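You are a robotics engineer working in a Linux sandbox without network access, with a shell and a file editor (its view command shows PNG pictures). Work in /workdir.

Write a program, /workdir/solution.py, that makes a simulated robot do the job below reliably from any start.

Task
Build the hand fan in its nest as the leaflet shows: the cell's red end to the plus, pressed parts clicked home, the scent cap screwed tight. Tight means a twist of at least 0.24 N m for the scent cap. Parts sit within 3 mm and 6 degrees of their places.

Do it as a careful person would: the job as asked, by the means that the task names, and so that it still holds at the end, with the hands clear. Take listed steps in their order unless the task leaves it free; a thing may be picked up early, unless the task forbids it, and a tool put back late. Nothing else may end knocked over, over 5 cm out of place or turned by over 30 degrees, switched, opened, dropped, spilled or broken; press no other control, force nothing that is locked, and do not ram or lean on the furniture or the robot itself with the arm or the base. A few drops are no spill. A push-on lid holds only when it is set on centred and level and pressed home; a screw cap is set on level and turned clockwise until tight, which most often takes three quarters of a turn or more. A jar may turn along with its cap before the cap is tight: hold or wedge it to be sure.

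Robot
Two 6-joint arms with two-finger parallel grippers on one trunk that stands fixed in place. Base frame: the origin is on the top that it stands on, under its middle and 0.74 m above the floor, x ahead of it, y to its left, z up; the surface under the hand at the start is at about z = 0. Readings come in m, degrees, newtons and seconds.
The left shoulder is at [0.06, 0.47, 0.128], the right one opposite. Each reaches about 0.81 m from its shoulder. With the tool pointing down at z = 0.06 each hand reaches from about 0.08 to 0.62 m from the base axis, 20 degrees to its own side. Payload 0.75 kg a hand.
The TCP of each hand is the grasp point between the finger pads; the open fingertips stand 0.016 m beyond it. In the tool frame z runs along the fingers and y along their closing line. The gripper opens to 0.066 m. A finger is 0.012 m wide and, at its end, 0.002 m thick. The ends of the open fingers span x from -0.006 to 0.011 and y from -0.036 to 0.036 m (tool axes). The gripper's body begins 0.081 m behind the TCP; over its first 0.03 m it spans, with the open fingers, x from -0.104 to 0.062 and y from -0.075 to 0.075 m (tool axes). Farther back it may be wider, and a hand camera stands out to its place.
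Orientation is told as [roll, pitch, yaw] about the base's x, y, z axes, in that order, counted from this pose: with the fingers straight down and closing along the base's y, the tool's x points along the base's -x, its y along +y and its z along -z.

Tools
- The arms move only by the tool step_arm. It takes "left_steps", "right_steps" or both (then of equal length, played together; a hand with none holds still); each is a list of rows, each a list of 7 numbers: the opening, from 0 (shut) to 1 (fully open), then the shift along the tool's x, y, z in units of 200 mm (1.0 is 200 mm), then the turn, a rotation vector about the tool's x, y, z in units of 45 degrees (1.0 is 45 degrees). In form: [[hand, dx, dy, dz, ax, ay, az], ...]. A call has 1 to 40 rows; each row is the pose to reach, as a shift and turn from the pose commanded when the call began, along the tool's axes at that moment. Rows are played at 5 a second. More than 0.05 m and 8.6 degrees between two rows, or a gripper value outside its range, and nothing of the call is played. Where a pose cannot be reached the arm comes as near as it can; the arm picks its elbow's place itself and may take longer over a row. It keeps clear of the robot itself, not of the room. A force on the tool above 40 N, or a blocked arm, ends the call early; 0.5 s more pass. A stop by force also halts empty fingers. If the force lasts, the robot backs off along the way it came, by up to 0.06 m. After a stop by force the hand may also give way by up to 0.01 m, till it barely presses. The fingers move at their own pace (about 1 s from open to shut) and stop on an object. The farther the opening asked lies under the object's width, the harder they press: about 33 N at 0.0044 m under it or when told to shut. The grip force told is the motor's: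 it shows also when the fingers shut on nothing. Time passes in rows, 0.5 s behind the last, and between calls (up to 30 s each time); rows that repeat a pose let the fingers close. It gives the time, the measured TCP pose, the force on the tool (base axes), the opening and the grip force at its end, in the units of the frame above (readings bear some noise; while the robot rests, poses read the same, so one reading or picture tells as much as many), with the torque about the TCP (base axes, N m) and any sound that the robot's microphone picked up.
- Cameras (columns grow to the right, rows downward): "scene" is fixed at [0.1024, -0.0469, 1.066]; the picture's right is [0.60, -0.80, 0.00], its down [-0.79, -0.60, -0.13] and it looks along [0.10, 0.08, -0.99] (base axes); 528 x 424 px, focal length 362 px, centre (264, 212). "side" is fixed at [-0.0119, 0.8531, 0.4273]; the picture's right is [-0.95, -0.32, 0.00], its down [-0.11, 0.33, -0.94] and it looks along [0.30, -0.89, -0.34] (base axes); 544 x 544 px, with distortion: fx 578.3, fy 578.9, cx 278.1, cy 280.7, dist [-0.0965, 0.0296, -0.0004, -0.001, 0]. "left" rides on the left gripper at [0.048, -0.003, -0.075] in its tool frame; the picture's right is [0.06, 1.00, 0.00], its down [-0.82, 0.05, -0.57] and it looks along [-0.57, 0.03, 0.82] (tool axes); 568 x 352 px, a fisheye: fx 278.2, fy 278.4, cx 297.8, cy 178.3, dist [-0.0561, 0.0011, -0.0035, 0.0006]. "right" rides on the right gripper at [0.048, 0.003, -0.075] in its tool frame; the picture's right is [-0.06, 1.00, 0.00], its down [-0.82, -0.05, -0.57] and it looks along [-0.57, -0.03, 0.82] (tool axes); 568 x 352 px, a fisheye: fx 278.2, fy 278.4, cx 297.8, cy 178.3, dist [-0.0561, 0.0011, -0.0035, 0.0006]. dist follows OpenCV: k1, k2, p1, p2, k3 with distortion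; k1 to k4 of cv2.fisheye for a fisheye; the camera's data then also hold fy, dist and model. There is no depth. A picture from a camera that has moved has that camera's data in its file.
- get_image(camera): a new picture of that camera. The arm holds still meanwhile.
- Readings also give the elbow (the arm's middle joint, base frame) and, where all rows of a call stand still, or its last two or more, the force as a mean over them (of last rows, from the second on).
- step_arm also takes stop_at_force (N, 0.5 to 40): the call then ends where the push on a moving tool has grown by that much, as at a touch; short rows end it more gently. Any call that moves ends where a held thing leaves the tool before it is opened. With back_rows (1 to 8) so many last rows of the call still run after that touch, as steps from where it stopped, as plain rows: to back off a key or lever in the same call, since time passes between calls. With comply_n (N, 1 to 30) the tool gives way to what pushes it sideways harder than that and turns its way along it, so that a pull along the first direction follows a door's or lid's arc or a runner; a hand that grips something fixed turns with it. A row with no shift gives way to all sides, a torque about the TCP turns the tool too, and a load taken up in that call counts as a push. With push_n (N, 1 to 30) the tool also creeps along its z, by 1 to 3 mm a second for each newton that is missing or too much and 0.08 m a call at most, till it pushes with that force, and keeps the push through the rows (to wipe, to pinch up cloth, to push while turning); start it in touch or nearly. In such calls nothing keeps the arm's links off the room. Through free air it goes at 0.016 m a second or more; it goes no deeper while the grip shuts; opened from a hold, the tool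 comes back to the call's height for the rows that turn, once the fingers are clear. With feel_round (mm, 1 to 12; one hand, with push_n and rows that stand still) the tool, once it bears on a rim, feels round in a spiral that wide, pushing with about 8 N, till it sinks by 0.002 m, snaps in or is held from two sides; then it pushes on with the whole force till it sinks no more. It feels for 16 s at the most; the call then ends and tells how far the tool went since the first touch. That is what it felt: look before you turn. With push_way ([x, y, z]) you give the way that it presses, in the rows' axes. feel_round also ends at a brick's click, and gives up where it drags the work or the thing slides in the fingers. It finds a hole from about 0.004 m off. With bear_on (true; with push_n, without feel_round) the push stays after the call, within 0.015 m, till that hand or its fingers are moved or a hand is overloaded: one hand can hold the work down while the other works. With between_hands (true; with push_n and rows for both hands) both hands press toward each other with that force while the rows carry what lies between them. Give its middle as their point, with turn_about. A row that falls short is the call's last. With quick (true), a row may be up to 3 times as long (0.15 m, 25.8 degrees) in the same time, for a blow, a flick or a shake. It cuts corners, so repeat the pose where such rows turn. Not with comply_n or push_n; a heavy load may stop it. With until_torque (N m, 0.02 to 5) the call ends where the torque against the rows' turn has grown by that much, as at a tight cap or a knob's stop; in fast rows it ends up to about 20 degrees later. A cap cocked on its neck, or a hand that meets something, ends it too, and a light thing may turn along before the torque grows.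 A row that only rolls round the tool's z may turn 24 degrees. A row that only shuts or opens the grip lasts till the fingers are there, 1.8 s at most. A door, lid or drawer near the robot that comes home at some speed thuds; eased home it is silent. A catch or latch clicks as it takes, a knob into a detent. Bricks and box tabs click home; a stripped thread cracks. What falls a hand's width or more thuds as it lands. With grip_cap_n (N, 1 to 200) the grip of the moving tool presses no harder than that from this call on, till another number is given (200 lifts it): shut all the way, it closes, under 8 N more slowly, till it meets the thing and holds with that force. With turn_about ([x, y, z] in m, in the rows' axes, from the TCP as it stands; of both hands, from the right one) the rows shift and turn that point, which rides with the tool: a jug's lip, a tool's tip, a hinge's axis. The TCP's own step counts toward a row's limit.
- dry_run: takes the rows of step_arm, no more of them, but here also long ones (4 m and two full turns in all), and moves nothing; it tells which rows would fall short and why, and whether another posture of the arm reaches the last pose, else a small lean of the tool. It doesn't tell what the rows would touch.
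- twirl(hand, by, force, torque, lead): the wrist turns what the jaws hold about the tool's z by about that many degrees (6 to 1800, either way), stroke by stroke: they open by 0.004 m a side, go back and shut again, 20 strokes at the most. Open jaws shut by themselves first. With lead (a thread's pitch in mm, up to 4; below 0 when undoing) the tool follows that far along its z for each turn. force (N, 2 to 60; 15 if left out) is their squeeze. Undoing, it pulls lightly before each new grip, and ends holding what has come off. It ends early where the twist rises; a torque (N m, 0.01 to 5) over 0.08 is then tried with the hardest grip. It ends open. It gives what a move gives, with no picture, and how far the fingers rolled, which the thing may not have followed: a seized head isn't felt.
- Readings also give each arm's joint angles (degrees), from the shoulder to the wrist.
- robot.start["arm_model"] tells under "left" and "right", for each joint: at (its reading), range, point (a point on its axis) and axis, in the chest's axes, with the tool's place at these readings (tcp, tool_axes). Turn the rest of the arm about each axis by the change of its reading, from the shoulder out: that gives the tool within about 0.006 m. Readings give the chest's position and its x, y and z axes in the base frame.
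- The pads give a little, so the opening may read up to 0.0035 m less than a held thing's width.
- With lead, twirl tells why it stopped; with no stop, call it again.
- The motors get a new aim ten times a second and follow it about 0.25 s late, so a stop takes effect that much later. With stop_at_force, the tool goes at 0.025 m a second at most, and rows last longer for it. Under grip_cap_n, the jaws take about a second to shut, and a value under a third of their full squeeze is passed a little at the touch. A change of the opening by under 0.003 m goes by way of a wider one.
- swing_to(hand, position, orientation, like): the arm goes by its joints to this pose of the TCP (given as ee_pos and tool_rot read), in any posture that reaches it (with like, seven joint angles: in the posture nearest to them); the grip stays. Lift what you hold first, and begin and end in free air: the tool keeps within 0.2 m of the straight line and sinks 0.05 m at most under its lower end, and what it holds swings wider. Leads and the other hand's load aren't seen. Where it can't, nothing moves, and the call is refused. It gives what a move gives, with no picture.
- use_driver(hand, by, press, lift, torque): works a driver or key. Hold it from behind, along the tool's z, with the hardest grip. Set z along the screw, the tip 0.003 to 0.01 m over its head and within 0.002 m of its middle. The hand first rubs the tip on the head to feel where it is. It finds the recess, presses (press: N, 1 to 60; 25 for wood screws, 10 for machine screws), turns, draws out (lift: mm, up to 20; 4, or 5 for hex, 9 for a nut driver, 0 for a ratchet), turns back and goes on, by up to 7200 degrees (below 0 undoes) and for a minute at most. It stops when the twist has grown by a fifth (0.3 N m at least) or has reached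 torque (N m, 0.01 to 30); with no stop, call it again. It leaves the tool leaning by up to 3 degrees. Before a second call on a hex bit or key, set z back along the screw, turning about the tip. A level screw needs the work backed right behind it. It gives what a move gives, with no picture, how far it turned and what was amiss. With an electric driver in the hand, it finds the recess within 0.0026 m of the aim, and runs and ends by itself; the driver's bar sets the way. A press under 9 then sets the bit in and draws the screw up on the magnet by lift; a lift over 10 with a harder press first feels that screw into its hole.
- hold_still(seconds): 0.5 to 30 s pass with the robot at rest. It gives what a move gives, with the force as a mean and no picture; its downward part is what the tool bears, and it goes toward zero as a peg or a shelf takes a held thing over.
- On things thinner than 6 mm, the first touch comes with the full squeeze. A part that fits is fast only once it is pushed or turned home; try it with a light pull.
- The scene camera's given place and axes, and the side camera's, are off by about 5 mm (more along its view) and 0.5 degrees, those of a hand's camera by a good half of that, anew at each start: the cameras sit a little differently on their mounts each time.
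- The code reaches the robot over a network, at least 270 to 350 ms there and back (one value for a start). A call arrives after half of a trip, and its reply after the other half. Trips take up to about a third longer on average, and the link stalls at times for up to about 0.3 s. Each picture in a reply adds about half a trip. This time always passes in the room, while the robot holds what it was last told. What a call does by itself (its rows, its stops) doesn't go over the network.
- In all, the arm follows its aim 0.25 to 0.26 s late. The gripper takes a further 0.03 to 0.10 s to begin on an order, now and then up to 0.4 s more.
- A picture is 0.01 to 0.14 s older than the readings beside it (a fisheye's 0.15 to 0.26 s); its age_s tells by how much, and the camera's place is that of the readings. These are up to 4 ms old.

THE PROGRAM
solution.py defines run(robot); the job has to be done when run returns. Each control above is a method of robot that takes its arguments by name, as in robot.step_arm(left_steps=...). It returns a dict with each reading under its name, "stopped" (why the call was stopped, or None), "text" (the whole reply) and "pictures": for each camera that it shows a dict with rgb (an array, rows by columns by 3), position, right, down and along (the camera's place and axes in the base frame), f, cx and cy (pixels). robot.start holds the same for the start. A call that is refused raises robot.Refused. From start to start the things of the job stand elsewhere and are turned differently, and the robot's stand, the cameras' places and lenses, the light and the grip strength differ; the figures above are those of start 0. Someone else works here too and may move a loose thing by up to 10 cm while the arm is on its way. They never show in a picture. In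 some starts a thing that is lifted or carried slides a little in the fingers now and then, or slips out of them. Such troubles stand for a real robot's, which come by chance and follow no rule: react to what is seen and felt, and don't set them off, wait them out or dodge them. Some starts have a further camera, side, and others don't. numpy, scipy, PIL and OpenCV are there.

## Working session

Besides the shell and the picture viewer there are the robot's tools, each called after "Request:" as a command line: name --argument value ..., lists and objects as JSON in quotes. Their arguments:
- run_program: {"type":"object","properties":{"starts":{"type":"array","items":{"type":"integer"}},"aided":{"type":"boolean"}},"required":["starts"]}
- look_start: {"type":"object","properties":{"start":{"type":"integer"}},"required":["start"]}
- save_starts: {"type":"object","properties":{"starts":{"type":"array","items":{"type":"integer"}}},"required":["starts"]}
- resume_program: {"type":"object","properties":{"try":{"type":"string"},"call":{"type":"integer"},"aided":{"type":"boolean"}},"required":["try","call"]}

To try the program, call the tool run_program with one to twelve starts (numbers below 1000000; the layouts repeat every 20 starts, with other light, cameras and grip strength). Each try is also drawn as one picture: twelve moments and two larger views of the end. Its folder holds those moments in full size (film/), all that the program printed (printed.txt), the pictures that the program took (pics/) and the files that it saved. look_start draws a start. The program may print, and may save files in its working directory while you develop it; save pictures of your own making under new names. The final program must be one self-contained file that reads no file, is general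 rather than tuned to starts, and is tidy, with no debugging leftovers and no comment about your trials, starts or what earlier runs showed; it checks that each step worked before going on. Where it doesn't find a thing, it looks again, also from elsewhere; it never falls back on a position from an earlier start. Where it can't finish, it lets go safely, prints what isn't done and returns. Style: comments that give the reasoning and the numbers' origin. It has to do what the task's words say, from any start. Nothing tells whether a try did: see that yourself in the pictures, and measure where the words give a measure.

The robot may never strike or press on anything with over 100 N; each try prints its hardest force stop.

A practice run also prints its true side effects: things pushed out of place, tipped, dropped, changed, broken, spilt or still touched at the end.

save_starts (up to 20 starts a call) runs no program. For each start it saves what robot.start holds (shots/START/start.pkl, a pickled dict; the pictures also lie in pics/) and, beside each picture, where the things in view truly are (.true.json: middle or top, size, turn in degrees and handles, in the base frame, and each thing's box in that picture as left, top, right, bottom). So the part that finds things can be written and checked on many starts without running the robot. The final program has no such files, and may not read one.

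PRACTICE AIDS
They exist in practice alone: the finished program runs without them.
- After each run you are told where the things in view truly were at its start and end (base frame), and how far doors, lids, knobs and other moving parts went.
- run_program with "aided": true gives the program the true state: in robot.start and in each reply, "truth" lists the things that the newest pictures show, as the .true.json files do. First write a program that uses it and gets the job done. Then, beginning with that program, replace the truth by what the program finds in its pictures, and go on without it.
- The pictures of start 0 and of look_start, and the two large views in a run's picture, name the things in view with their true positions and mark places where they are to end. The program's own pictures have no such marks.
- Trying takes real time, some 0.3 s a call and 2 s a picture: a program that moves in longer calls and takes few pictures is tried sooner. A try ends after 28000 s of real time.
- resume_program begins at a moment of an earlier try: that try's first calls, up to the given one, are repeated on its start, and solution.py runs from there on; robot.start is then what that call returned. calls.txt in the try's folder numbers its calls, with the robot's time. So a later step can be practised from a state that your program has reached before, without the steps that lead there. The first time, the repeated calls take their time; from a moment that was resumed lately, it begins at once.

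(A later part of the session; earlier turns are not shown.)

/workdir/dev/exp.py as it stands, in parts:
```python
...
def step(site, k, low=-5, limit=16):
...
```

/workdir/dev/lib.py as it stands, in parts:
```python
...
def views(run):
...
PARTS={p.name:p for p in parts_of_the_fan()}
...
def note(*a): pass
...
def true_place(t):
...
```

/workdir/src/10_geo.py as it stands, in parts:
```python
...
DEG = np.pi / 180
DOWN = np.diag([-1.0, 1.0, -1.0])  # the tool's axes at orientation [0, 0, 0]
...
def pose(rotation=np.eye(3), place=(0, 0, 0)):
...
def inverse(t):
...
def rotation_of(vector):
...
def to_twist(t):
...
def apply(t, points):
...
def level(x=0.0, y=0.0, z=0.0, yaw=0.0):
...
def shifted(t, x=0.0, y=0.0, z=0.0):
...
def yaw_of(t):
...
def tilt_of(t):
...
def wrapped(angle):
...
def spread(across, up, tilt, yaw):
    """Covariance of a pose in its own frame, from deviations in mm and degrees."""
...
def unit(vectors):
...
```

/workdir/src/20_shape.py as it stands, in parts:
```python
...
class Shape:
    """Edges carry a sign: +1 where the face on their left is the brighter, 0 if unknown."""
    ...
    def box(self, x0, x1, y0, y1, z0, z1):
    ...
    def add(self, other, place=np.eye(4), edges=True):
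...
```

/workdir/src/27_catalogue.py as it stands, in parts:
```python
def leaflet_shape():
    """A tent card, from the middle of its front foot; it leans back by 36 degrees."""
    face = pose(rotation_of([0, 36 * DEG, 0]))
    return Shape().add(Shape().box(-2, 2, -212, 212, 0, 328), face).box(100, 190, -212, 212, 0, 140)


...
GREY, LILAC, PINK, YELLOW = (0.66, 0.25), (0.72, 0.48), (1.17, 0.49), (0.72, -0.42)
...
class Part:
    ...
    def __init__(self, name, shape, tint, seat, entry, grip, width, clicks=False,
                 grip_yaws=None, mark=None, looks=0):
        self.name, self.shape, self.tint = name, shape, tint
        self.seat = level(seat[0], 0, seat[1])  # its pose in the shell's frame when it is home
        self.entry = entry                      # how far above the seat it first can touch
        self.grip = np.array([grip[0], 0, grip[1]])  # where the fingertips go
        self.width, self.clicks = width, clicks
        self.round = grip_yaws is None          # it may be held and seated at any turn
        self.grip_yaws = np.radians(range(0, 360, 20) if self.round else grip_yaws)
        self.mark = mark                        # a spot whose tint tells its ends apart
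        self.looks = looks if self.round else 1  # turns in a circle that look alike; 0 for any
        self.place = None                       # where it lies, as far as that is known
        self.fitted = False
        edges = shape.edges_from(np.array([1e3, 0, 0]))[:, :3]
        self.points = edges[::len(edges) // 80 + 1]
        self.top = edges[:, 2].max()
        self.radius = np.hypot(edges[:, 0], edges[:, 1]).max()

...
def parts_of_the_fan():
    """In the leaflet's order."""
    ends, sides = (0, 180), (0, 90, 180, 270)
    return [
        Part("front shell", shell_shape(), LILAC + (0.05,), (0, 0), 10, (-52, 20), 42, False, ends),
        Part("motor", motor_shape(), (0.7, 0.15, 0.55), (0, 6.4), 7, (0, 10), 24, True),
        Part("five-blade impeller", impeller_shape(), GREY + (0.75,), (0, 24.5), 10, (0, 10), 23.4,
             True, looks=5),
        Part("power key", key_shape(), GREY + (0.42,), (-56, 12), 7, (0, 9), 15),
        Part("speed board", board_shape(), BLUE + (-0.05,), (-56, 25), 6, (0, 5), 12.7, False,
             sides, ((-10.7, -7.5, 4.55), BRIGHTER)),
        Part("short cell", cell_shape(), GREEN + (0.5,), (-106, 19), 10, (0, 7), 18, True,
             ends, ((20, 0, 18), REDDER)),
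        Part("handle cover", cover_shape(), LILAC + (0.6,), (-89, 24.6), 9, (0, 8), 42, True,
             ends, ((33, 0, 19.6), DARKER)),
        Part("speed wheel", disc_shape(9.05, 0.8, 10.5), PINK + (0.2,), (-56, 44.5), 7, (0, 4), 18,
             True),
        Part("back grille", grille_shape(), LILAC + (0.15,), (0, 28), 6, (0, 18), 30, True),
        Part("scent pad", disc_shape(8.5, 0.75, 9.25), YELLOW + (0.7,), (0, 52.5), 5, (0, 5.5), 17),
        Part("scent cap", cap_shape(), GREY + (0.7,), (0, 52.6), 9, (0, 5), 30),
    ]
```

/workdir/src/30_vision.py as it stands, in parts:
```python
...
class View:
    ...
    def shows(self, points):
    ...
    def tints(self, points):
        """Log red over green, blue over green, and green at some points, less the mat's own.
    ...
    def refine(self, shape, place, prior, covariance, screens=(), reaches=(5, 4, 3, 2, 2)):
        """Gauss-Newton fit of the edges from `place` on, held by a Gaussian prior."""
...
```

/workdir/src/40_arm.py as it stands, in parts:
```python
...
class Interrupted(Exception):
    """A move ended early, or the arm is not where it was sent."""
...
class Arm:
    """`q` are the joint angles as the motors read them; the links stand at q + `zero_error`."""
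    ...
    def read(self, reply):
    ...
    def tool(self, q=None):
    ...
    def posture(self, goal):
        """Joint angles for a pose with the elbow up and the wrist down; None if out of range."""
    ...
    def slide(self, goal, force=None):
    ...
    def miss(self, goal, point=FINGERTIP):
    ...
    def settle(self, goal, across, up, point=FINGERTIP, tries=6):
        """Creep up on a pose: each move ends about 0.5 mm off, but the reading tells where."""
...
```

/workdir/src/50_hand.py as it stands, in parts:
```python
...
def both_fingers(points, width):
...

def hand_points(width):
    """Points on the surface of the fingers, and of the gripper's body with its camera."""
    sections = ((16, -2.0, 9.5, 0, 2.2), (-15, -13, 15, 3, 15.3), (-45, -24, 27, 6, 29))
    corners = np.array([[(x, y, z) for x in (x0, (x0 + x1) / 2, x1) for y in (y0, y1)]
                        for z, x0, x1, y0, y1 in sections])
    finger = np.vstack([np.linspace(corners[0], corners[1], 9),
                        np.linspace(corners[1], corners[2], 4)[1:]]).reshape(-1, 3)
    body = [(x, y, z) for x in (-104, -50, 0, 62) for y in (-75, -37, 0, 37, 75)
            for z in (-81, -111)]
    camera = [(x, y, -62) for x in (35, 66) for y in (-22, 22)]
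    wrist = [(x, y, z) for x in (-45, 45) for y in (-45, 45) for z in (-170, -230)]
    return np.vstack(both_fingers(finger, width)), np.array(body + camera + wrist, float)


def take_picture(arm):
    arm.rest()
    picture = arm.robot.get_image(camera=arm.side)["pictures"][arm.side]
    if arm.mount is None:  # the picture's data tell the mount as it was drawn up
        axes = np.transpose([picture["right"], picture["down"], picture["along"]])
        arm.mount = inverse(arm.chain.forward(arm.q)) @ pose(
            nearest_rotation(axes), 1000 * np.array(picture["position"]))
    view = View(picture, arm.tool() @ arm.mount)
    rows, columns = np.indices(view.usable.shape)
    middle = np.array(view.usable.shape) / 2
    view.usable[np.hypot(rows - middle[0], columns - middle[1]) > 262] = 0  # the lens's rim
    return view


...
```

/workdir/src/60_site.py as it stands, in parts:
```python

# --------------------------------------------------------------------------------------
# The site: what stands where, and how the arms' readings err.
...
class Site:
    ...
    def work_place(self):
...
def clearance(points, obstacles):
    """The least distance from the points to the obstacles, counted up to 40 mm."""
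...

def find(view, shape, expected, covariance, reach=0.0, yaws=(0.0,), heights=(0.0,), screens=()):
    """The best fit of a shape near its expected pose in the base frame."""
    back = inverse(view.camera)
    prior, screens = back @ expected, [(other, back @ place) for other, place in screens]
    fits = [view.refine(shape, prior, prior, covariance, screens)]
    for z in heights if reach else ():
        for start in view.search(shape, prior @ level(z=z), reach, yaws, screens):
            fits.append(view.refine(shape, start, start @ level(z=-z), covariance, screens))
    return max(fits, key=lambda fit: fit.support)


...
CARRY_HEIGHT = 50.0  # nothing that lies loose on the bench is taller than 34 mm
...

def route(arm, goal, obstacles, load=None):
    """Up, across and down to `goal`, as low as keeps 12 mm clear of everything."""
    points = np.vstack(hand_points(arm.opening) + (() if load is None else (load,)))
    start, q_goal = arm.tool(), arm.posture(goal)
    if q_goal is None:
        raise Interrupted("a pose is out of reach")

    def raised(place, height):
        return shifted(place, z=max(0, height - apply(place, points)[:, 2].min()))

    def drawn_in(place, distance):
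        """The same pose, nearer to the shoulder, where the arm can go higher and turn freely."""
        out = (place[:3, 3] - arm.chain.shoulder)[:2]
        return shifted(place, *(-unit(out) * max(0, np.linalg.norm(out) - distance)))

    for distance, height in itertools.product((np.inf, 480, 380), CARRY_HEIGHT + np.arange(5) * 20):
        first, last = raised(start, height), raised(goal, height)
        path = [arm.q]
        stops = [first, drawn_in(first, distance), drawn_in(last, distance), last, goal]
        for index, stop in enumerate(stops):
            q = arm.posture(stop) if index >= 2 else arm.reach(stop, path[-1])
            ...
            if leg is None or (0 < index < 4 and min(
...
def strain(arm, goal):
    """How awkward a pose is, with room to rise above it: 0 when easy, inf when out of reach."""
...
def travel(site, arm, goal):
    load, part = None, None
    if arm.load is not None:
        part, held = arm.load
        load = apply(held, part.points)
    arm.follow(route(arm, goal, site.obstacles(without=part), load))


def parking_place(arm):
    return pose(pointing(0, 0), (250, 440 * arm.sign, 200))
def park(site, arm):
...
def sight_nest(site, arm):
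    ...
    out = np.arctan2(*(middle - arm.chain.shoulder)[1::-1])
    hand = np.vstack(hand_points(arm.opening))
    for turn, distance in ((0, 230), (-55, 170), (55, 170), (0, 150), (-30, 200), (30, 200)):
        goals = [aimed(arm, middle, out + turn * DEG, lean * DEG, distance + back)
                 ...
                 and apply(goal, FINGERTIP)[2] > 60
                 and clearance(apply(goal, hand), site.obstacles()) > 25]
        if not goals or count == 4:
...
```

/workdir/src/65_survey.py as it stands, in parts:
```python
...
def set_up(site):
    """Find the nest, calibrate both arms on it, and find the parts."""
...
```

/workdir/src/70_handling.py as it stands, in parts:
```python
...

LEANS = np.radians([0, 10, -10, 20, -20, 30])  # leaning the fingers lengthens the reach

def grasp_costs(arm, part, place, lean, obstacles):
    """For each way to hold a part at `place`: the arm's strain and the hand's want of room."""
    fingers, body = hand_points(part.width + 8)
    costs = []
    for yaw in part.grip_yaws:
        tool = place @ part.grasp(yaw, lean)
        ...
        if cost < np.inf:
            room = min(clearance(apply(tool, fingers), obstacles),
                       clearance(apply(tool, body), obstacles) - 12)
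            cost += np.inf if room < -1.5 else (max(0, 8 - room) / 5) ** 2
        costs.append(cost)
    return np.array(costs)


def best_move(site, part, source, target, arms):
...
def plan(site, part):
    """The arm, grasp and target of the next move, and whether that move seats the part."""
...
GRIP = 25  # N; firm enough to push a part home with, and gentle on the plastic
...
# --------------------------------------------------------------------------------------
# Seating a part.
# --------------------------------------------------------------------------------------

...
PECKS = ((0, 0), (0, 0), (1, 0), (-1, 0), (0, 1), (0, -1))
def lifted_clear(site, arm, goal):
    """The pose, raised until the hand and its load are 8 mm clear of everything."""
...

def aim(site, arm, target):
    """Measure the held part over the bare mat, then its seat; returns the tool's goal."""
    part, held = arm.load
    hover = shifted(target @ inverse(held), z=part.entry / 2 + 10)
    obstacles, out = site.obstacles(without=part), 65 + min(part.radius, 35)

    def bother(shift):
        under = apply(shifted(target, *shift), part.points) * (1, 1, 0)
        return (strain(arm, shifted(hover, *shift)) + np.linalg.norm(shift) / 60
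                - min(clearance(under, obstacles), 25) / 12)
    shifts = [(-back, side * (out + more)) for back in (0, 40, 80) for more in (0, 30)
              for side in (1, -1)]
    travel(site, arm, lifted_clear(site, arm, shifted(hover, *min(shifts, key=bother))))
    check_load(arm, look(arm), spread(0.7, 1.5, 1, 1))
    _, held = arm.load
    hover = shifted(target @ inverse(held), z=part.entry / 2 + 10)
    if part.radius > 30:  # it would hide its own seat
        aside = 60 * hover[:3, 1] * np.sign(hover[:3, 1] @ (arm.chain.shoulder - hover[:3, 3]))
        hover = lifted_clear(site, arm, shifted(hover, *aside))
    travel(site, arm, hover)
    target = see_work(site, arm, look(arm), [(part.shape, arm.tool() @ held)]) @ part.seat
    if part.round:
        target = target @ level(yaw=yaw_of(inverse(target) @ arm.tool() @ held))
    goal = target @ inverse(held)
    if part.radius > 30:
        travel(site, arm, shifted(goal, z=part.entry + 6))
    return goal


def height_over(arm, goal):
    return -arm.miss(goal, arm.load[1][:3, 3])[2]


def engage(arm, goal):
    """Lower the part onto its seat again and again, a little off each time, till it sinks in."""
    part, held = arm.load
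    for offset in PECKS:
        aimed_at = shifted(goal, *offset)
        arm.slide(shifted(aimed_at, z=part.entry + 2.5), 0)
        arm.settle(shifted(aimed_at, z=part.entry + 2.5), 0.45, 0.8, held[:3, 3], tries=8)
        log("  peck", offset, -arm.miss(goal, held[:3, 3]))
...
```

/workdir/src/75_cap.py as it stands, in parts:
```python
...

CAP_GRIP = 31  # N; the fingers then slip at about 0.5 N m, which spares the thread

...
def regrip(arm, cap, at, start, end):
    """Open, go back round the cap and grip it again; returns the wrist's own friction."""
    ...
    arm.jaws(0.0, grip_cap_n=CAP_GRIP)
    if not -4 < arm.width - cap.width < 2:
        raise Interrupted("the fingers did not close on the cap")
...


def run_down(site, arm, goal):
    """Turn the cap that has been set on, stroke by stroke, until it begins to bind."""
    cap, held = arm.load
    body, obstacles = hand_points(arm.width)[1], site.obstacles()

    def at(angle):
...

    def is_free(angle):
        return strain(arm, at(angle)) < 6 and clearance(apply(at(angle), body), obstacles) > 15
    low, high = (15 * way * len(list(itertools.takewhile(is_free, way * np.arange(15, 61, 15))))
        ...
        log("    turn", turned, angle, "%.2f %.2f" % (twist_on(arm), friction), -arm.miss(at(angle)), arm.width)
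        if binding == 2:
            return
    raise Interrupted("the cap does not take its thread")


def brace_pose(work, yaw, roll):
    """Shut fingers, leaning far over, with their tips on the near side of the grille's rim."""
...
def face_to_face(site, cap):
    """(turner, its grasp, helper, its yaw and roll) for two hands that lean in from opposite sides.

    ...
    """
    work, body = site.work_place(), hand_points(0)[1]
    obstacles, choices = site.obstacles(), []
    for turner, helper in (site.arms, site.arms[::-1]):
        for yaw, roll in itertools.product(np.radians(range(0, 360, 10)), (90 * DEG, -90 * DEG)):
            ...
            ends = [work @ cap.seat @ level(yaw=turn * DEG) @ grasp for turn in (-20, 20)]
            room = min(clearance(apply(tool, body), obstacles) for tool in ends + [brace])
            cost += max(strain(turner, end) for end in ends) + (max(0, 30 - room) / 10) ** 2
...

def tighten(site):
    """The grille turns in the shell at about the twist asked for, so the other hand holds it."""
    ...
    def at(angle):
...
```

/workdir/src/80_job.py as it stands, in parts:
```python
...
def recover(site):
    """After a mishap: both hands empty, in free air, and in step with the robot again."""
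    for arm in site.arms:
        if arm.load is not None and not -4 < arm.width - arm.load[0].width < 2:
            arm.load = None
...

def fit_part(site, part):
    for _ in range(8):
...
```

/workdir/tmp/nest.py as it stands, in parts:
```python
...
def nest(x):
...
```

```bash
cd /workdir && python3 - <<'E'
import re
def sub(path,a,b,count=1):
    s=open(path).read(); assert a in s,(path,a); open(path,'w').write(s.replace(a,b,count))
s=open('src/50_hand.py').read()
a=s.index('def hand_points'); b=s.index('def take_picture')
s=s[:a]+'''# Boxes round the gripper's rail, its camera, the bracket opposite that, and the wrist.
HAND_BOXES = (((-24, -75, -100), (24, 75, -72)), ((30, -12, -92), (62, 12, -66)),
              ((-115, -24, -140), (-24, 24, -98)), ((-36, -36, -235), (36, 36, -110)))
HAND_BODY = np.vstack([list(itertools.product(*(np.linspace(a, b, (b - a) // 37 + 2)
                                                for a, b in zip(*box)))) for box in HAND_BOXES])


def finger_points(width):
    sections = ((16, -2.0, 9.5, 0, 2.2), (-15, -13, 15, 3, 15.3), (-45, -24, 27, 6, 29))
    corners = np.array([[(x, y, z) for x in (x0, (x0 + x1) / 2, x1) for y in (y0, y1)]
                        for z, x0, x1, y0, y1 in sections])
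    finger = np.vstack([np.linspace(corners[0], corners[1], 9),
                        np.linspace(corners[1], corners[2], 4)[1:]]).reshape(-1, 3)
    return np.vstack(both_fingers(finger, width))


def hand_points(arm):
    """Points all over the hand and what it holds, in the tool frame."""
    if arm.load is None:
        return np.vstack([HAND_BODY, finger_points(arm.opening)])
    part, held = arm.load
    return np.vstack([HAND_BODY, finger_points(part.width), apply(held, part.points)])


'''+s[b:]
open('src/50_hand.py','w').write(s)

sub('src/27_catalogue.py','''    face = pose(rotation_of([0, 36 * DEG, 0]))
    return Shape().add(Shape().box(-2, 2, -212, 212, 0, 328), face).box(100, 190, -212, 212, 0, 140)
''','''    return Shape().add(Shape().box(-2, 160, -212, 212, 0, 328), pose(rotation_of([0, 36 * DEG, 0])))
''')
p='src/60_site.py'
sub(p,'''def route(arm, goal, obstacles, load=None):
    """Up, across and down to `goal`, as low as keeps 12 mm clear of everything."""
    points = np.vstack(hand_points(arm.opening) + (() if load is None else (load,)))
    start, q_goal = arm.tool(), arm.posture(goal)
''','''def route(arm, goal, obstacles):
    """Up, across and down to `goal`, as low as keeps 12 mm clear of everything."""
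    points, start, q_goal = hand_points(arm), arm.tool(), arm.posture(goal)
''')
sub(p,'''    load, part = None, None
    if arm.load is not None:
        part, held = arm.load
        load = apply(held, part.points)
    arm.follow(route(arm, goal, site.obstacles(without=part), load))
''','''    arm.follow(route(arm, goal, site.obstacles()))
''')
sub(p,'''    hand = np.vstack(hand_points(arm.opening))
''','')
sub(p,'clearance(apply(goal, hand), site','clearance(apply(goal, hand_points(arm)), site')
sub(p,'''def find(view''','''def body_room(tool, obstacles):
    points = apply(tool, HAND_BODY)
    return min(clearance(points, obstacles), points[:, 2].min())


def find(view''')
p='src/70_handling.py'
sub(p,'''    fingers, body = hand_points(part.width + 8)
    costs = []
''','''    fingers, costs = finger_points(part.width + 8), []
''')
sub(p,'''            room = min(clearance(apply(tool, fingers), obstacles),
                       clearance(apply(tool, body), obstacles) - 12)
''','''            room = min(clearance(apply(tool, fingers), obstacles), body_room(tool, obstacles) - 12)
''')
sub(p,'[0, 10, -10, 20, -20, 30])','[0, 10, -10, 20, -20, 30, -30, 40])')
sub(p,'''    part, held = arm.load
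    points = np.vstack(hand_points(arm.width) + (apply(held, part.points),))
    obstacles = site.obstacles(without=part)
    for _ in range(10):
        if clearance(apply(goal, points), obstacles) < 8:
''','''    points, obstacles = hand_points(arm), site.obstacles()
    for _ in range(10):
        if clearance(apply(goal, points), obstacles) < 8:
''')
p='src/75_cap.py'
sub(p,'''    body, obstacles = hand_points(arm.width)[1], site.obstacles()
''','''    obstacles = site.obstacles()
''')
sub(p,'clearance(apply(at(angle), body), obstacles) > 15','body_room(at(angle), obstacles) > 15')
sub(p,'''    work, body = site.work_place(), hand_points(0)[1]
    obstacles, choices = site.obstacles(), []
''','''    work, obstacles, choices = site.work_place(), site.obstacles(), []
''')
sub(p,'clearance(apply(tool, body), obstacles) for tool','body_room(tool, obstacles) for tool')
E
cat > tmp/fake.py <<'E'
# kinematic dry run of the planner over the saved layouts
exec(open('/workdir/dev/lib.py').read())
import types
VERB='-v' in sys.argv
LINES=[]
def log(*a):
    if VERB: print(*a)
    LINES.append(a)
def checkpoint(*a,**k): pass
def truth(*a): return ''
def follow(self,path,force=None,**o):
    for q in path:
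        if force is None and SITE is not None:
            c=clearance(apply(self.tool(q),HAND_BODY),SITE.fixtures[-2:]); self.least=min(getattr(self,'least',99),c)
    self.q=np.array(path[-1]); self.calls=getattr(self,'calls',0)+1
Arm.follow=follow
def jaws(self,o,**k): self.opening=o; self.width=o if o>0 else CUR[0].width-1
Arm.jaws=jaws; Arm.rest=lambda s:None
def swing(self,q): self.q=q; self.in_step=True
Arm.swing=swing
CUR=[None]
def look(arm): return None
def measure(*a,**k): part=[x for x in a if isinstance(x,Part)][0]; CUR[0]=part; return part.place
def check_load(*a,**k): return True
def see_work(site,*a,**k): return site.work_place()
def engage(arm,goal): arm.slide(goal); arm.heard.append('snap'); return True
def press(*a): return True
def inspect(*a): return True
def twist_on(arm,count=1): return 0. if count>1 else .4
SITE=None
def layout(s):
    T={}
    for f in glob.glob(f'/workdir/shots/{s}/pics/*.true.json'):
        d=json.load(open(f)); d=d['things'] if isinstance(d,dict) else d
        for t in d: T[t['name']]=t
    r=types.SimpleNamespace(start=pickle.load(open(f'/workdir/shots/{s}/start.pkl','rb'))); site=Site(r)
    lx,ly=np.array(T['hand fan leaflet']['centre'][:2])*1000
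    ring=(round((lx-180)/50)*50,round((ly+10)/50)*50-10); site.nest=level(*ring)
    for p in site.parts: p.place=true_place(T[p.name])
    for n,t in T.items():
        if n not in PARTS and 'leaflet' not in n:
            a,b,h=np.array(t['size'])*1000; site.fixtures.append((Shape().box(-a/2,a/2,-b/2,b/2,0,30),level(*np.array(t['centre'][:2])*1000,0,t['yaw']*DEG)))
    site.fixtures+=[(leaflet_shape(),level(lx,ly,0,(T['hand fan leaflet']['yaw']+90)*DEG)@level(-102)),(Shape().box(ring[0]+272,ring[0]+500,-900,900,0,900),np.eye(4))]
    for a in site.arms: a.q=a.posture(parking_place(a)); a.mount=pose(np.eye(3),(48,0,-75)); a.in_step=True
    return site
def take_stock(*a): raise SystemError('lost')
def survey(*a): pass
if __name__=='__main__':
  for s in [int(a) for a in sys.argv[1:] if a[0]!='-'] or range(20):
    SITE=site=layout(s); LINES.clear(); t=time.time()
    try:
        for part in site.parts: fit_part(site,part)
        tighten(site); res='ok'
    except (Interrupted,SystemError) as e: res='FAIL %s'%e
    moves=[l for l in LINES if l[0]=='##']
    print(s,site.nest[:2,3],res,' '.join('%s%s%s%d'%(l[1].split()[-1][:3],'' if l[3] else '~',l[2][0].upper(),l[5]) for l in moves),[l[1:] for l in LINES if l[0]=='## tighten'],'room',[round(getattr(a,'least',99)) for a in site.arms],'%.0fs'%(time.time()-t),flush=True)
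E
(python3 tmp/fake.py 0 1 2 3 4 5 6 7 8 9 > tmp/f0.txt 2>&1 &  python3 tmp/fake.py 10 11 12 13 14 15 16 17 18 19 > tmp/f1.txt 2>&1; wait); cat tmp/f0.txt tmp/f1.txt | uniq -c | cut -c1-260
```

```text
      1 0 [450. -10.] ok she~L0 sheR10 motL20 impL20 keyR10 boaR10 celL10 covR10 wheR10 griR20 padR20 capR20 [('right', array([260., -90.]))] room [16, 40] 23s
      1 1 [400.  40.] ok sheL0 motL0 impL10 keyL10 boa~L20 boaL0 celL0 cov~R10 covL0 whe~R0 wheL0 gri~R0 griL10 pad~R10 padL10 cap~R0 capL10 [('left', array([440.,  90.]))] room [13, 15] 50s
      1 2 [400.  40.] ok sheL0 motL10 impL10 keyL10 boaL0 celR10 cov~R0 covL0 wheL10 gri~R0 griL10 pad~R0 padL10 cap~R10 capL10 [('left', array([450.,  90.]))] room [17, 35] 37s
      1 3 [450. -60.] ok she~L0 sheR0 mot~L0 motR10 imp~L0 impR10 key~L0 keyR10 boa~L0 boaR0 celR0 covR0 wheR0 griR10 padR10 capR10 [('right', array([270., -90.]))] room [32, 40] 28s
      1 4 [450. -60.] ok she~L0 sheR0 motR10 imp~L0 impR10 key~L0 keyR10 boa~L10 boaR10 celR0 covR0 wheR0 griR10 padR10 capR10 [('right', array([270., -90.]))] room [23, 35] 26s
      1 5 [400. -10.] ok sheL10 motL10 impL20 key~L20 keyR10 boaL10 celR0 covR0 wheR10 griR10 padR10 capR10 [('right', array([270., -90.]))] room [36, 31] 59s
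      1 6 [400.  90.] ok sheL0 motL0 impL0 keyL10 boaL0 cel~R0 celL0 cov~R10 covL0 whe~R0 wheL0 griL0 pad~R0 padL0 cap~R0 capL0 [('left', array([450.,  90.]))] room [34, 37] 34s
      1 7 [400.  40.] ok sheL0 motL10 impL10 keyL10 boaL0 cel~R10 celL0 cov~R0 covL0 whe~R0 wheL0 gri~R0 griL10 pad~R0 padL10 cap~R0 capL10 [('left', array([450.,  90.]))] room [17, 16] 57s
      1 8 [400. -60.] ok sheR0 mot~L0 motR0 imp~L0 impR0 key~L0 keyR10 boa~L0 boaR0 cel~L10 celR0 covR0 wheR0 griR0 padR10 capR10 [('right', array([270., -90.]))] room [34, 15] 53s
      1 9 [300. -60.] ok sheL10 motL10 impR0 keyL10 boa~L10 boaR0 cel~R0 celR0 covR0 wheR0 griR0 padR0 capR10 [('left', array([450.,  90.]))] room [18, 19] 35s
      1 10 [400.  40.] ok sheL0 motL10 impL10 keyL10 boaL0 celR10 cov~R0 covL0 whe~R0 wheL0 gri~R0 griL10 pad~R10 padL10 cap~R0 capL10 [('left', array([450.,  90.]))] room [40, 15] 41s
      1 speed wheel: there is no free way for the hand
      1 11 [300. -60.] FAIL there is no free way for the hand sheR10 motL10 impL10 keyL10 boaR10 celR0 covR0 wheR0 [] room [31, 21] 16s
      1 12 [350. -60.] ok sheR10 mot~L0 motR0 imp~L0 impR0 keyR10 boa~L0 boaR0 cel~R0 celR0 covR0 wheR0 griR0 padR0 capR0 [('right', array([270., -90.]))] room [38, 40] 34s
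      1 13 [450.  40.] ok sheL10 motL10 impL10 key~R10 keyL10 boaL10 celL0 cov~R0 covL0 whe~R0 wheL10 gri~R0 griL10 padL20 cap~R0 capL20 [('left', array([450.,  90.]))] room [40, 34] 36s
      1 14 [400.  90.] ok sheL0 mot~L0 motL0 impL0 keyL10 boaL10 cel~R0 celL0 cov~R10 covL0 whe~R0 wheL0 griL0 pad~R0 padL0 cap~R0 capL0 [('left', array([450.,  90.]))] room [40, 30] 60s
      1 15 [350. -60.] ok she~L0 sheR0 motR0 imp~L0 impR0 keyL10 boa~L0 boaR0 celR0 covR0 wheR0 griR0 padR0 capR0 [('right', array([270., -90.]))] room [39, 24] 24s
      1 16 [ 450. -110.] ok sheR10 mot~L10 motR0 imp~L0 impR0 keyR10 boa~L0 boaR0 celR0 covR0 wheR0 griR0 padR10 capR10 [('right', array([270., -90.]))] room [28, 40] 21s
      1 17 [400. -60.] ok she~L0 sheR0 mot~L0 motR0 imp~L0 impR0 key~L0 keyR10 boaR10 celR0 covR0 wheR0 griR0 padR10 capR10 [('right', array([270., -90.]))] room [29, 28] 42s
      1 18 [ 350. -160.] ok sheR0 mot~L0 motR0 impR0 keyR10 boa~L0 boaR0 celR0 covR0 wheR0 griR0 padR10 capR10 [('right', array([270., -90.]))] room [34, 20] 38s
      1 19 [350.  90.] ok sheL0 motL0 impL10 keyL10 boaL0 cel~R0 celL0 cov~R20 covL0 whe~R0 wheL0 griL0 padL0 cap~R0 capL0 [('left', array([450.,  90.]))] room [21, 37] 56s
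```

```bash
cd /workdir && cat > tmp/f11.py <<'E'
__name__='x'
exec(open('/workdir/tmp/fake.py').read())
SITE=site=layout(11)
print([(p.name,p.place[:2,3]) for p in site.parts])
_r=route
def route(arm,goal,obs):
    try: return _r(arm,goal,obs)
    except Interrupted:
        print('fail',arm.side,arm.tool()[:3,3],np.degrees(arm.q),'->',goal[:3,3],np.degrees(arm.posture(goal)),[round(clearance(apply(arm.tool(),hand_points(arm)),[o])) for o in obs],[round(clearance(apply(goal,hand_points(arm)),[o])) for o in obs]); raise SystemExit
for part in site.parts: fit_part(site,part)
E
python3 tmp/f11.py
```

```text
[('front shell', array([324.37,  41.66])), ('motor', array([409., 240.])), ('five-blade impeller', array([126., 213.])), ('power key', array([299., 216.])), ('speed board', array([ 92., 101.])), ('short cell', array([ 77., -95.])), ('handle cover', array([ 326., -184.])), ('speed wheel', array([87., 25.])), ('back grille', array([ 262., -332.])), ('scent pad', array([ 349., -367.])), ('scent cap', array([ 117., -259.]))]
fail right [88.9  28.29 35.  ] [86.69 34.5  76.35  0.02 69.19 26.66] -> [ 165.9  -160.76   91.5 ] [ 71.13   0.08 117.02   0.01  62.94  11.1 ] [40, 40, 40, 40, 17, 40, 40, 40, 40] [40, 40, 40, 40, 40, 40, 40, 40, 40]
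```

```bash
cd /workdir && cat > tmp/v4.py <<'E'
exec(open('/workdir/dev/lib.py').read())
for run in ('026_start40','026_start41','026_start48','026_start49'):
  for i,v in enumerate(views(run)):
    if v.name=='work' and v.load:
        part=PARTS[v.load[0]]; prior=inverse(v.mount)@v.load[1]; cov=spread(.7,1.5,1,1)
        f0=v.refine(part.shape,prior,prior,spread(.1,.1,.2,.2),reaches=(2,2))
        fs=[v.refine(part.shape,shifted(prior,y=y),prior,cov,reaches=(3,3,2,2)) for y in (0,-1.5,1.5,-3,3)]
        f=max(fs,key=lambda f:f.support)
        # a fake slide of 3 mm: how does the stale pose look
        st=prior@level(z=3); f3=v.refine(part.shape,st,st,spread(.1,.1,.2,.2),reaches=(2,2))
        print(run[-2:],i,f'{part.name:20}','stay %.2f'%f0.support,'stale %.2f'%f3.support,'free %.2f'%f.support,to_twist(inverse(prior)@f.place)*[1,1,1,57,57,57])
E
python3 tmp/v4.py
```

```text
40 29 front shell          stay 0.87 stale 0.35 free 0.87 [-0.05 -0.02 -0.2  -0.03  0.08  0.  ]
40 36 motor                stay 0.72 stale 0.16 free 0.72 [ 0.12 -0.01 -0.13  0.18 -0.13 -0.  ]
40 43 five-blade impeller  stay 0.77 stale 0.11 free 0.79 [-0.26  0.06  0.18  0.09  0.36 -0.06]
40 50 power key            stay 0.76 stale 0.00 free 0.81 [ 0.1   0.22 -0.14  0.44 -0.41 -0.  ]
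40 57 speed board          stay 0.61 stale 0.32 free 0.63 [ 0.09 -0.13 -0.01 -0.04 -0.18 -0.49]
40 64 short cell           stay 0.92 stale 0.30 free 0.92 [-0.05 -0.   -0.05  0.    0.13  0.02]
40 71 handle cover         stay 0.72 stale 0.31 free 0.93 [-0.62  0.08  0.19  0.32 -0.46  0.08]
40 78 speed wheel          stay 0.97 stale 0.05 free 0.97 [-0.02 -0.06 -0.04 -0.08  0.05  0.  ]
40 88 back grille          stay 0.80 stale 0.27 free 0.80 [-0.    0.01 -0.01 -0.04 -0.04 -0.01]
40 95 scent pad            stay 0.70 stale 0.18 free 0.72 [ 0.08  0.03 -0.01  0.04 -0.1   0.  ]
40 102 scent cap            stay 0.38 stale 0.24 free 0.82 [-0.63 -0.67  0.06  1.34 -2.28 -0.  ]
41 29 front shell          stay 0.84 stale 0.21 free 0.78 [ 0.07  0.05  0.14  0.08 -0.15  0.01]
41 36 motor                stay 0.47 stale 0.10 free 0.57 [-0.04  0.1   0.69  0.18 -0.54  0.  ]
41 43 five-blade impeller  stay 0.79 stale 0.16 free 0.83 [-0.   -0.05  0.02 -0.18 -0.06 -0.06]
41 50 power key            stay 0.59 stale 0.00 free 0.59 [ 0.16  0.07 -0.08 -0.1  -0.2   0.  ]
48 44 front shell          stay 0.85 stale 0.28 free 0.86 [-0.07 -0.    0.   -0.02  0.11 -0.01]
48 54 motor                stay 0.69 stale 0.21 free 0.69 [ 0.02  0.04  0.08  0.18 -0.15 -0.  ]
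48 64 five-blade impeller  stay 0.92 stale 0.22 free 0.93 [ 0.05  0.09 -0.15  0.04  0.   -0.02]
48 74 power key            stay 0.84 stale 0.00 free 0.84 [ 0.08  0.17  0.12  0.58 -0.04  0.  ]
48 84 speed board          stay 0.51 stale 0.35 free 0.56 [-0.05 -0.36  0.63  0.1   0.2  -0.28]
48 94 short cell           stay 0.85 stale 0.39 free 0.83 [ 0.18  0.15 -0.33 -0.04 -1.96  0.32]
48 101 handle cover         stay 0.98 stale 0.13 free 0.98 [ 0.03 -0.02 -0.08 -0.07 -0.13  0.01]
48 108 speed wheel          stay 0.76 stale 0.24 free 0.80 [ 0.08  0.14 -0.51  0.02  0.08  0.  ]
48 118 back grille          stay 0.81 stale 0.34 free 0.81 [ 0.01 -0.01 -0.01 -0.03  0.01  0.05]
48 125 scent pad            stay 0.67 stale 0.03 free 0.75 [ 0.13  0.1  -0.27  0.05 -0.12  0.  ]
48 132 scent cap            stay 0.98 stale 0.00 free 0.98 [-0.   -0.14  0.07 -0.18 -0.29 -0.  ]
49 29 front shell          stay 0.89 stale 0.34 free 0.90 [-0.02  0.06 -0.05  0.13  0.02  0.  ]
49 36 motor                stay 0.81 stale 0.22 free 0.83 [-0.03  0.08 -0.01  0.21  0.07 -0.  ]
49 43 five-blade impeller  stay 0.86 stale 0.17 free 0.86 [ 0.01 -0.02 -0.    0.05 -0.04  0.01]
49 65 power key            stay 0.53 stale 0.34 free 0.75 [-0.14 -0.1   0.68  0.23  0.07  0.  ]
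49 81 speed board          stay 0.56 stale 0.26 free 0.66 [-0.01 -0.23  0.49 -0.25  0.72  0.11]
49 91 short cell           stay 0.87 stale 0.30 free 0.91 [ 0.06  0.05  0.02 -0.01 -0.18  0.19]
49 98 handle cover         stay 0.88 stale 0.24 free 0.89 [-0.06  0.08  0.05  0.32 -0.02  0.02]
49 105 speed wheel          stay 0.92 stale 0.14 free 0.93 [ 0.19 -0.05 -0.43  0.08 -0.13  0.  ]
49 115 back grille          stay 0.76 stale 0.30 free 0.77 [ 0.01  0.01 -0.05  0.03 -0.02 -0.01]
49 122 scent pad            stay 0.85 stale 0.15 free 0.88 [ 0.02 -0.05  0.12  0.23 -0.14  0.  ]
49 129 scent cap            stay 0.55 stale 0.37 free 0.85 [-0.28  0.21 -1.22 -0.25  0.22  0.  ]
```

```bash
cd /workdir && python3 - <<'E'
def sub(path,a,b,count=1):
    s=open(path).read(); assert a in s,(path,a); open(path,'w').write(s.replace(a,b,count))
def cut(path,a,b,new):
    s=open(path).read(); i=s.index(a); j=s.index(b,i) if b else len(s); open(path,'w').write(s[:i]+new+s[j:])
p='src/60_site.py'
cut(p,'    def drawn_in(place','        for index, stop','''    def drawn(place, anchor, distance):
        way = (anchor - place[:3, 3])[:2]
        return shifted(place, *unit(way) * min(distance, np.linalg.norm(way) / 2))

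    # Nearer to the shoulder the arm can go higher; amid its half of the bench it has most room.
    detours = [(arm.chain.shoulder, 0)] + [(anchor, distance) for distance in (60, 140) for anchor
                                           in (arm.chain.shoulder, (300, 200 * arm.sign, 0))]
    for detour, height in itertools.product(detours, CARRY_HEIGHT + np.arange(5) * 20):
        first, last = raised(start, height), raised(goal, height)
        path = [arm.q]
        stops = [first, drawn(first, *detour), drawn(last, *detour), last, goal]
''')
p='src/27_catalogue.py'
sub(p,'''        self.fitted = False
''','''        self.fitted = False
        self.botched = []                       # tool poses from which taking it up has failed
''')
sub(p,'(-56, 25), 6, (0, 5), 12.7','(-56, 25), 6, (0, 6.2), 12.7')
sub(p,'(-89, 24.6), 9, (0, 8)','(-89, 24.6), 6, (0, 8)')
p='src/70_handling.py'
sub(p,'''            cost += np.inf if room < -1.5 else (max(0, 8 - room) / 5) ** 2
''','''            cost += np.inf if room < -1.5 else (max(0, 8 - room) / 5) ** 2
            for other in part.botched:
                gap = to_twist(inverse(other) @ tool)
                cost += 3 * (np.linalg.norm(gap[:3]) < 20 and np.linalg.norm(gap[3:]) < 15 * DEG)
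''')
cut(p,'def measure(','# ------------------------------------------------------------------------------------'+'--\n# Seating','''def measure(site, arm, part, reach):
    """Where a part lies, seen from where the hand is now; None if it is not about its place."""
    view, screens = look(arm), [(site.work(), site.work_place())]
    yaws = part.yaws(8) if reach > 20 else (0.0,)
    fit = find(view, part.shape, part.place, spread(6, 1.5, 0.7, 6), reach, yaws, screens=screens)
    note(part.name, arm, view, part.shape, fit, part.place)
    if fit.support < 0.55:
        return None
    place = view.camera @ fit.place
    if part.mark is not None:  # the outline alone may have it the wrong way round
        place = place @ level(yaw=min(part.grip_yaws, key=lambda yaw: abs(
            wrapped(yaw_of(place) + yaw - yaw_of(part.place)))))
        place = find(view, part.shape, place, spread(2, 1, 0.5, 2), screens=screens).place
        place = view.camera @ place
    return place


def grips(arm, part):
    """Whether the shut fingers stand at the part's width; the pads give by up to 3.5 mm."""
    return -4 < arm.width - part.width < 2


def pick(site, arm, part, grasp):
    """Close in on a part, looking twice on the way, and take it up."""
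    fingers = apply(part.place @ grasp, finger_points(part.width + 16))
    arm.opening = part.width + (16 if clearance(fingers, site.obstacles(without=part)) > 0 else 8)
    part.botched.append(part.place @ grasp)  # until it has worked
    travel(site, arm, shifted(part.place @ grasp, z=max(part.top - part.grip[2] + 18, 38)))
    for reach, height in ((24, part.top - part.grip[2] + 5), (5, 0)):
        before, part.place = part.place, measure(site, arm, part, reach)
        if part.place is None:
            raise Interrupted("it is no longer where it was")
        if part.round:  # keep the hand's turn, whichever way the part's own x axis points now
            grasp = level(yaw=yaw_of(before) - yaw_of(part.place)) @ grasp
        goal = shifted(part.place @ grasp, z=height)
        arm.slide(goal)
        if not arm.settle(goal, 1.0, 0.7) and np.linalg.norm(arm.miss(goal)) > 2.5:
            raise Interrupted("the hand does not get to it")
    held = inverse(arm.tool()) @ part.place
    arm.jaws(0.0, grip_cap_n=GRIP)
    log("  miss", arm.miss(part.place @ grasp), "width", arm.width, arm.squeeze)
    if not grips(arm, part):
        raise Interrupted("the fingers did not close on it")
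    part.botched.pop()
    part.place, arm.load = None, (part, shifted(held, y=-apply(held, part.grip)[1]))
    arm.slide(shifted(arm.tool(), z=15))
    check_load(arm, look(arm), spread(0.6, 0.4, 1, 2))


def held_as_seen(arm, view, covariance):
    """The held part's pose in the tool frame, and how far that is from what was assumed."""
    part, held = arm.load
    if not grips(arm, part):
        raise Interrupted("it has slipped out of the fingers")
    prior = inverse(arm.mount) @ held
    fits = [(view.refine(part.shape, prior @ level(z=z), prior @ level(z=z * (z < -3)), covariance,
                         reaches=(3, 3, 2, 2)), z) for z in (0, -2.5, 2.5, -5, 5, -7.5)]
    # A slide has to fit clearly better than none.
    fit, _ = max(fits, key=lambda pair: pair[0].support - 0.015 * abs(pair[1]))
    note(part.name + " held", arm, view, part.shape, fit, arm.tool() @ held)
    if fit.support < 0.4:
        raise Interrupted("it has turned in the fingers")
    seen = arm.mount @ fit.place
    return seen, np.linalg.norm(apply(seen, part.grip) - apply(held, part.grip))


def check_load(arm, view, covariance):
    """Measure the held part. One that has slid far is held too near its top to be pressed home."""
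    held, slide = held_as_seen(arm, view, covariance)
    arm.load = arm.load[0], held
    if slide > 3:
        raise Interrupted("it has slid in the fingers")


def let_go(arm, part):
    """Take the pressure off, open just enough, and rise clear of the part."""
    arm.load = None
    arm.slide(shifted(arm.tool(), z=-0.2), 0)
    arm.jaws(part.width + 7)
    arm.slide(shifted(arm.tool(), z=part.top - part.grip[2] + 10), 0)


def put_down(site, arm, spot):
    part, held = arm.load
    goal = spot @ inverse(held)
    travel(site, arm, shifted(goal, z=10))
    for height in (2, -2):
        arm.slide(shifted(goal, z=height), 0)
    part.place = spot
    let_go(arm, part)


''')
cut(p,'def aim(',None,'''def aim(site, arm, target):
    """Measure the held part over the bare mat, then its seat; returns the tool's goal.

    None if the part has moved in the fingers between the two.
    """
    part, held = arm.load
    hover = shifted(target @ inverse(held), z=part.entry / 2 + 10)
    obstacles, out = site.obstacles(), 65 + min(part.radius, 35)

    def bother(shift):
        under = apply(shifted(target, *shift), part.points) * (1, 1, 0)
        return (strain(arm, shifted(hover, *shift)) + np.linalg.norm(shift) / 60
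                - min(clearance(under, obstacles), 25) / 12)
    shifts = [(-back, side * (out + more)) for back in (0, 40, 80) for more in (0, 30)
              for side in (1, -1)]
    travel(site, arm, lifted_clear(site, arm, shifted(hover, *min(shifts, key=bother))))
    check_load(arm, look(arm), spread(0.7, 1.5, 1, 1))
    _, held = arm.load
    hover = shifted(target @ inverse(held), z=part.entry / 2 + 10)
    if part.radius > 30:  # it would hide its own seat
        aside = 60 * hover[:3, 1] * np.sign(hover[:3, 1] @ (arm.chain.shoulder - hover[:3, 3]))
        hover = lifted_clear(site, arm, shifted(hover, *aside))
    travel(site, arm, hover)
    view = look(arm)
    if held_as_seen(arm, view, spread(0.7, 1.5, 1, 1))[1] > 1.8:
        return None
    target = see_work(site, arm, view, [(part.shape, arm.tool() @ held)]) @ part.seat
    if part.round:
        target = target @ level(yaw=yaw_of(inverse(target) @ arm.tool() @ held))
    goal = target @ inverse(held)
    if part.radius > 30:
        travel(site, arm, shifted(goal, z=part.entry + 8))
    return goal


def height_over(arm, goal):
    return -arm.miss(goal, arm.load[1][:3, 3])[2]


def engage(arm, goal):
    """Lower the part onto its seat again and again, a little off each time, till it sinks in."""
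    part, held = arm.load
    for offset in PECKS:
        aimed_at = shifted(goal, *offset)
        arm.slide(shifted(aimed_at, z=part.entry + 2.5), 0)
        arm.settle(shifted(aimed_at, z=part.entry + 2.5), 0.45, 0.8, held[:3, 3], tries=8)
        log("  peck", offset, -arm.miss(goal, held[:3, 3]))
        force, height = 0, height_over(arm, goal)
        while force <= 6:
            arm.slide(shifted(aimed_at, z=height - 2), force)
            before, height = height, height_over(arm, goal)
            log("    F", force, -arm.miss(goal, held[:3, 3]), arm.force, arm.heard)
            if height < part.entry - 2.5 or "snap" in arm.heard:
                return True
            force += 2 * (before - height < 0.6)
    arm.slide(shifted(goal, z=part.entry + 10), 0)
    return False


def press(arm, goal, most):
    """Push on, harder whenever the part stops sinking, until it clicks or `most` N are reached."""
    force, height = 2, height_over(arm, goal)
    while force <= most and height > -4:
        clicked = "snap" in arm.heard
        arm.slide(shifted(arm.tool(), z=-1.2), force)
        before, height = height, height_over(arm, goal)
        log("    press", force, -arm.miss(goal, arm.load[1][:3, 3]), arm.force, arm.heard)
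        if clicked and before - height < 0.6:
            break
        force += 2 * (before - height < 0.6)


def inspect(site, arm, part, expected):
    """Look at a part that has been let go: its pose (None if not seen), and whether it is seated."""
    view = look(arm)
    work = see_work(site, arm, view, [(part.shape, expected)])
    seat = work @ part.seat
    fit = find(view, part.shape, seat, spread(1, 3, 2, 2), 3, part.yaws(8) if part.round else (0,),
               (-3, 0, 3, 6), [(site.work(), work)])
    note("seated", arm, view, part.shape, fit, seat)
    if fit.support < 0.55:
        return None, False
    if part is site.parts[0]:
        find_plus(site, view, fit.place)
    off = inverse(seat) @ view.camera @ fit.place
    # One view tells the height to about 2 mm; a part that sits on a rim is 5 mm high or askew.
    seated = np.hypot(*off[:2, 3]) < 3 and off[2, 3] < 3 and tilt_of(off) < 5 * DEG
    return site.work_place() @ part.seat @ off, seated


def find_plus(site, view, shell):
    """Turn the cell's seat so that its red end comes to the red plus label in the shell's floor."""
    cell = next(part for part in site.parts if part.name == "short cell")
    patch = np.array([(9 + x, y, -2.2) for x in (-4, 4) for y in (-4, 4)])  # round the white cross

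    def redness(seat):
        points = apply(shell @ seat, patch)
        return np.mean(view.tints(points)[:, 0] * view.shows(points))
    other = cell.seat @ level(yaw=np.pi)
    log("  plus", redness(cell.seat), redness(other))
    if redness(other) > max(redness(cell.seat), LILAC[0]) + 0.4:
        cell.seat = other


def seat_part(site, arm, target):
    """Put the held part into its seat, let go, and see that it is home."""
    part, _ = arm.load
    arm.heard.clear()
    try:
        for _ in range(3):
            goal = aim(site, arm, target)
            if goal is not None and engage(arm, goal):
                break
        else:
            raise Interrupted("it does not go into its seat")
        held = arm.load[1]
        press(arm, goal, 22 if part.clicks else 4)
    finally:
        if part.clicks and "snap" in arm.heard:  # it is fast now, and must not be lifted again
            part.fitted, arm.load = True, None
    if part is site.parts[-1]:
        part.fitted, arm.load = True, None  # nor must the cap, unless it is known to turn freely
        part.fitted = run_down(site, arm, goal, held)
    let_go(arm, part)
    arm.slide(shifted(goal, z=30))
    if not part.fitted:
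        place, seated = inspect(site, arm, part, goal @ held)
        if not seated or part.clicks or part is site.parts[-1]:
            part.place = place
            raise Interrupted("it is not home")
        part.fitted = True
''')
p='src/75_cap.py'
sub(p,'''    if not -4 < arm.width - cap.width < 2:''','''    if not grips(arm, cap):''')
sub(p,'''def run_down(site, arm, goal):
    """Turn the cap that has been set on, stroke by stroke, until it begins to bind."""
    cap, held = arm.load
    obstacles = site.obstacles()
''','''def run_down(site, arm, goal, held):
    """Turn the cap that has been set on, stroke by stroke; tells whether it came to bind."""
    cap, obstacles = site.parts[-1], site.obstacles()
''')
sub(p,'''        if binding == 2:
            return
    raise Interrupted("the cap does not take its thread")
''','''        if binding == 4:  # from the first binding to the thread's end it is about 30 degrees
            return True
    return False
''')
cut(p,'def tighten(',None,'''def hold_grille(site, helper, yaw, roll):
    """Bring the shut fingers down on the grille's rim till they stop; returns where they came from."""
    helper.opening = 0.0
    away = shifted(brace_pose(site.work_place(), yaw, roll) @ level(z=-60), z=10)
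    travel(site, helper, away)
    brace = brace_pose(see_work(site, helper, look(helper)), yaw, roll)
    helper.slide(shifted(brace, z=6))
    helper.settle(shifted(brace, z=6), 1, 1)
    force = 0
    while force <= 8 and helper.miss(brace)[2] < 6:
        before = helper.miss(brace)[2]
        helper.slide(shifted(helper.tool(), z=-1.5), force)
        force += 2 * (helper.miss(brace)[2] - before < 0.6)
    log("  helper", -helper.miss(brace), helper.force)
    return away


def stroke(arm, at, force):
    """Turn the hand clockwise through 40 degrees; the twist at every 5 of them."""
    twists = []
    for angle in range(15, -21, -5):
        arm.slide(at(angle), force)
        twists.append(twist_on(arm))
    return np.array(twists)


def tighten(site):
    """The grille turns in the shell at about the twist asked for, so the other hand holds it."""
    cap = site.parts[-1]
    turner, grasp, helper, yaw, roll = face_to_face(site, cap)
    log("## tighten", turner.side, np.degrees([yaw, roll]))
    park(site, helper)
    turner.opening = cap.width + 11
    travel(site, turner, shifted(site.work_place() @ cap.seat @ grasp, z=22))
    place = see_work(site, turner, look(turner)) @ cap.seat

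    def at(angle):
        return place @ level(yaw=angle * DEG) @ grasp
    turner.slide(at(0))
    turner.slide(at(20))
    friction = stroke(turner, at, 0)  # with open fingers, the twist read is the wrist's own
    away = hold_grille(site, helper, yaw, roll)
    twists = []
    for _ in range(12):
        f1 = regrip(turner, cap, at, -20, 20)
        raw = stroke(turner, at, 1)
        twists.append(np.mean((raw - friction)[1:]))
        log("  stroke", "%.2f" % twists[-1], raw, friction, "%.2f" % f1, turner.heard, truth(turner))
        if sum(twist > TIGHT + 0.05 for twist in twists) == 2:  # the scatter of a stroke's mean
            break
    turner.slide(at(-18), 0)
    turner.jaws(cap.width + 11)
    helper.slide(shifted(helper.tool(), z=10), 0)
    helper.slide(away)
    park(site, helper)
    turner.slide(shifted(turner.tool(), z=25), 0)
    log("  end", truth(turner))
    if max(twists) < TIGHT + 0.05:
        raise Interrupted(f"it took a twist of only about {max(twists):.2f} N m")
''')
sub(p,'CAP_GRIP = 31','TIGHT = 0.24   # N m, as the task asks\nCAP_GRIP = 31')
p='src/80_job.py'
sub(p,'not -4 < arm.width - arm.load[0].width < 2:','not grips(arm, arm.load[0]):')
cut(p,'def fit_part(',None,'''def persist(site, name, step, tries):
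    """Call `step` until it returns True, and recover from whatever interrupts it."""
    for _ in range(tries):
        try:
            recover(site)
            if step():
                return
        except Interrupted as why:
            print(f"{name}: {why}")
            log("!!", name, why, truth(site.arms[0]), truth(site.arms[1]))
    raise Interrupted(name)


def advance(site, part):
    """Take a part one move nearer to its seat; tells whether it is there."""
    if part.fitted:
        return True
    if part.place is None:
        take_stock(site, survey(site))
        if part.place is None:
            raise Interrupted("it is not to be seen")
    arm, grasp, target, final = plan(site, part)
    log("##", part.name, arm.side, final, "lean", round(tilt_of(grasp @ pose(DOWN)) / DEG), target[:3, 3])
    park(site, site.arms[arm is site.arms[0]])
    pick(site, arm, part, grasp)
    (seat_part if final else put_down)(site, arm, target)
    return part.fitted


def run(robot):
    site = Site(robot)
    set_up(site)
    for part in site.parts:
        persist(site, part.name, lambda: advance(site, part), 10)
        checkpoint(site, part)
    persist(site, "tightening", lambda: tighten(site) or True, 2)
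    for arm in site.arms:
        park(site, arm)
''')
E
cat src/80_job.py
```

```text
# --------------------------------------------------------------------------------------
# The job.
# --------------------------------------------------------------------------------------

def recover(site):
    """After a mishap: both hands empty, in free air, and in step with the robot again."""
    for arm in site.arms:
        if arm.load is not None and not grips(arm, arm.load[0]):
            arm.load = None
        if arm.load is None and arm.opening == 0:
            arm.jaws(arm.width + 7)
        if apply(arm.tool(), FINGERTIP)[2] < 90:
            arm.slide(shifted(arm.tool(), z=30), 0)
        if not arm.in_step:
            arm.swing(arm.near(shifted(arm.tool(), z=10)))
        if arm.load is not None:
            part, held = arm.load
            for spot in free_spots(site, part, [arm.chain.shoulder, arm.tool()[:3, 3]]):
                spot = spot @ level(yaw=yaw_of(arm.tool() @ held) * part.round)
                if strain(arm, spot @ inverse(held)) < 3:
                    put_down(site, arm, spot)
                    break


def persist(site, name, step, tries):
    """Call `step` until it returns True, and recover from whatever interrupts it."""
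    for _ in range(tries):
        try:
            recover(site)
            if step():
                return
        except Interrupted as why:
            print(f"{name}: {why}")
            log("!!", name, why, truth(site.arms[0]), truth(site.arms[1]))
    raise Interrupted(name)


def advance(site, part):
    """Take a part one move nearer to its seat; tells whether it is there."""
    if part.fitted:
        return True
    if part.place is None:
        take_stock(site, survey(site))
        if part.place is None:
            raise Interrupted("it is not to be seen")
    arm, grasp, target, final = plan(site, part)
    log("##", part.name, arm.side, final, "lean", round(tilt_of(grasp @ pose(DOWN)) / DEG), target[:3, 3])
    park(site, site.arms[arm is site.arms[0]])
    pick(site, arm, part, grasp)
    (seat_part if final else put_down)(site, arm, target)
    return part.fitted


def run(robot):
    site = Site(robot)
    set_up(site)
    for part in site.parts:
        persist(site, part.name, lambda: advance(site, part), 10)
        checkpoint(site, part)
    persist(site, "tightening", lambda: tighten(site) or True, 2)
    for arm in site.arms:
        park(site, arm)
```

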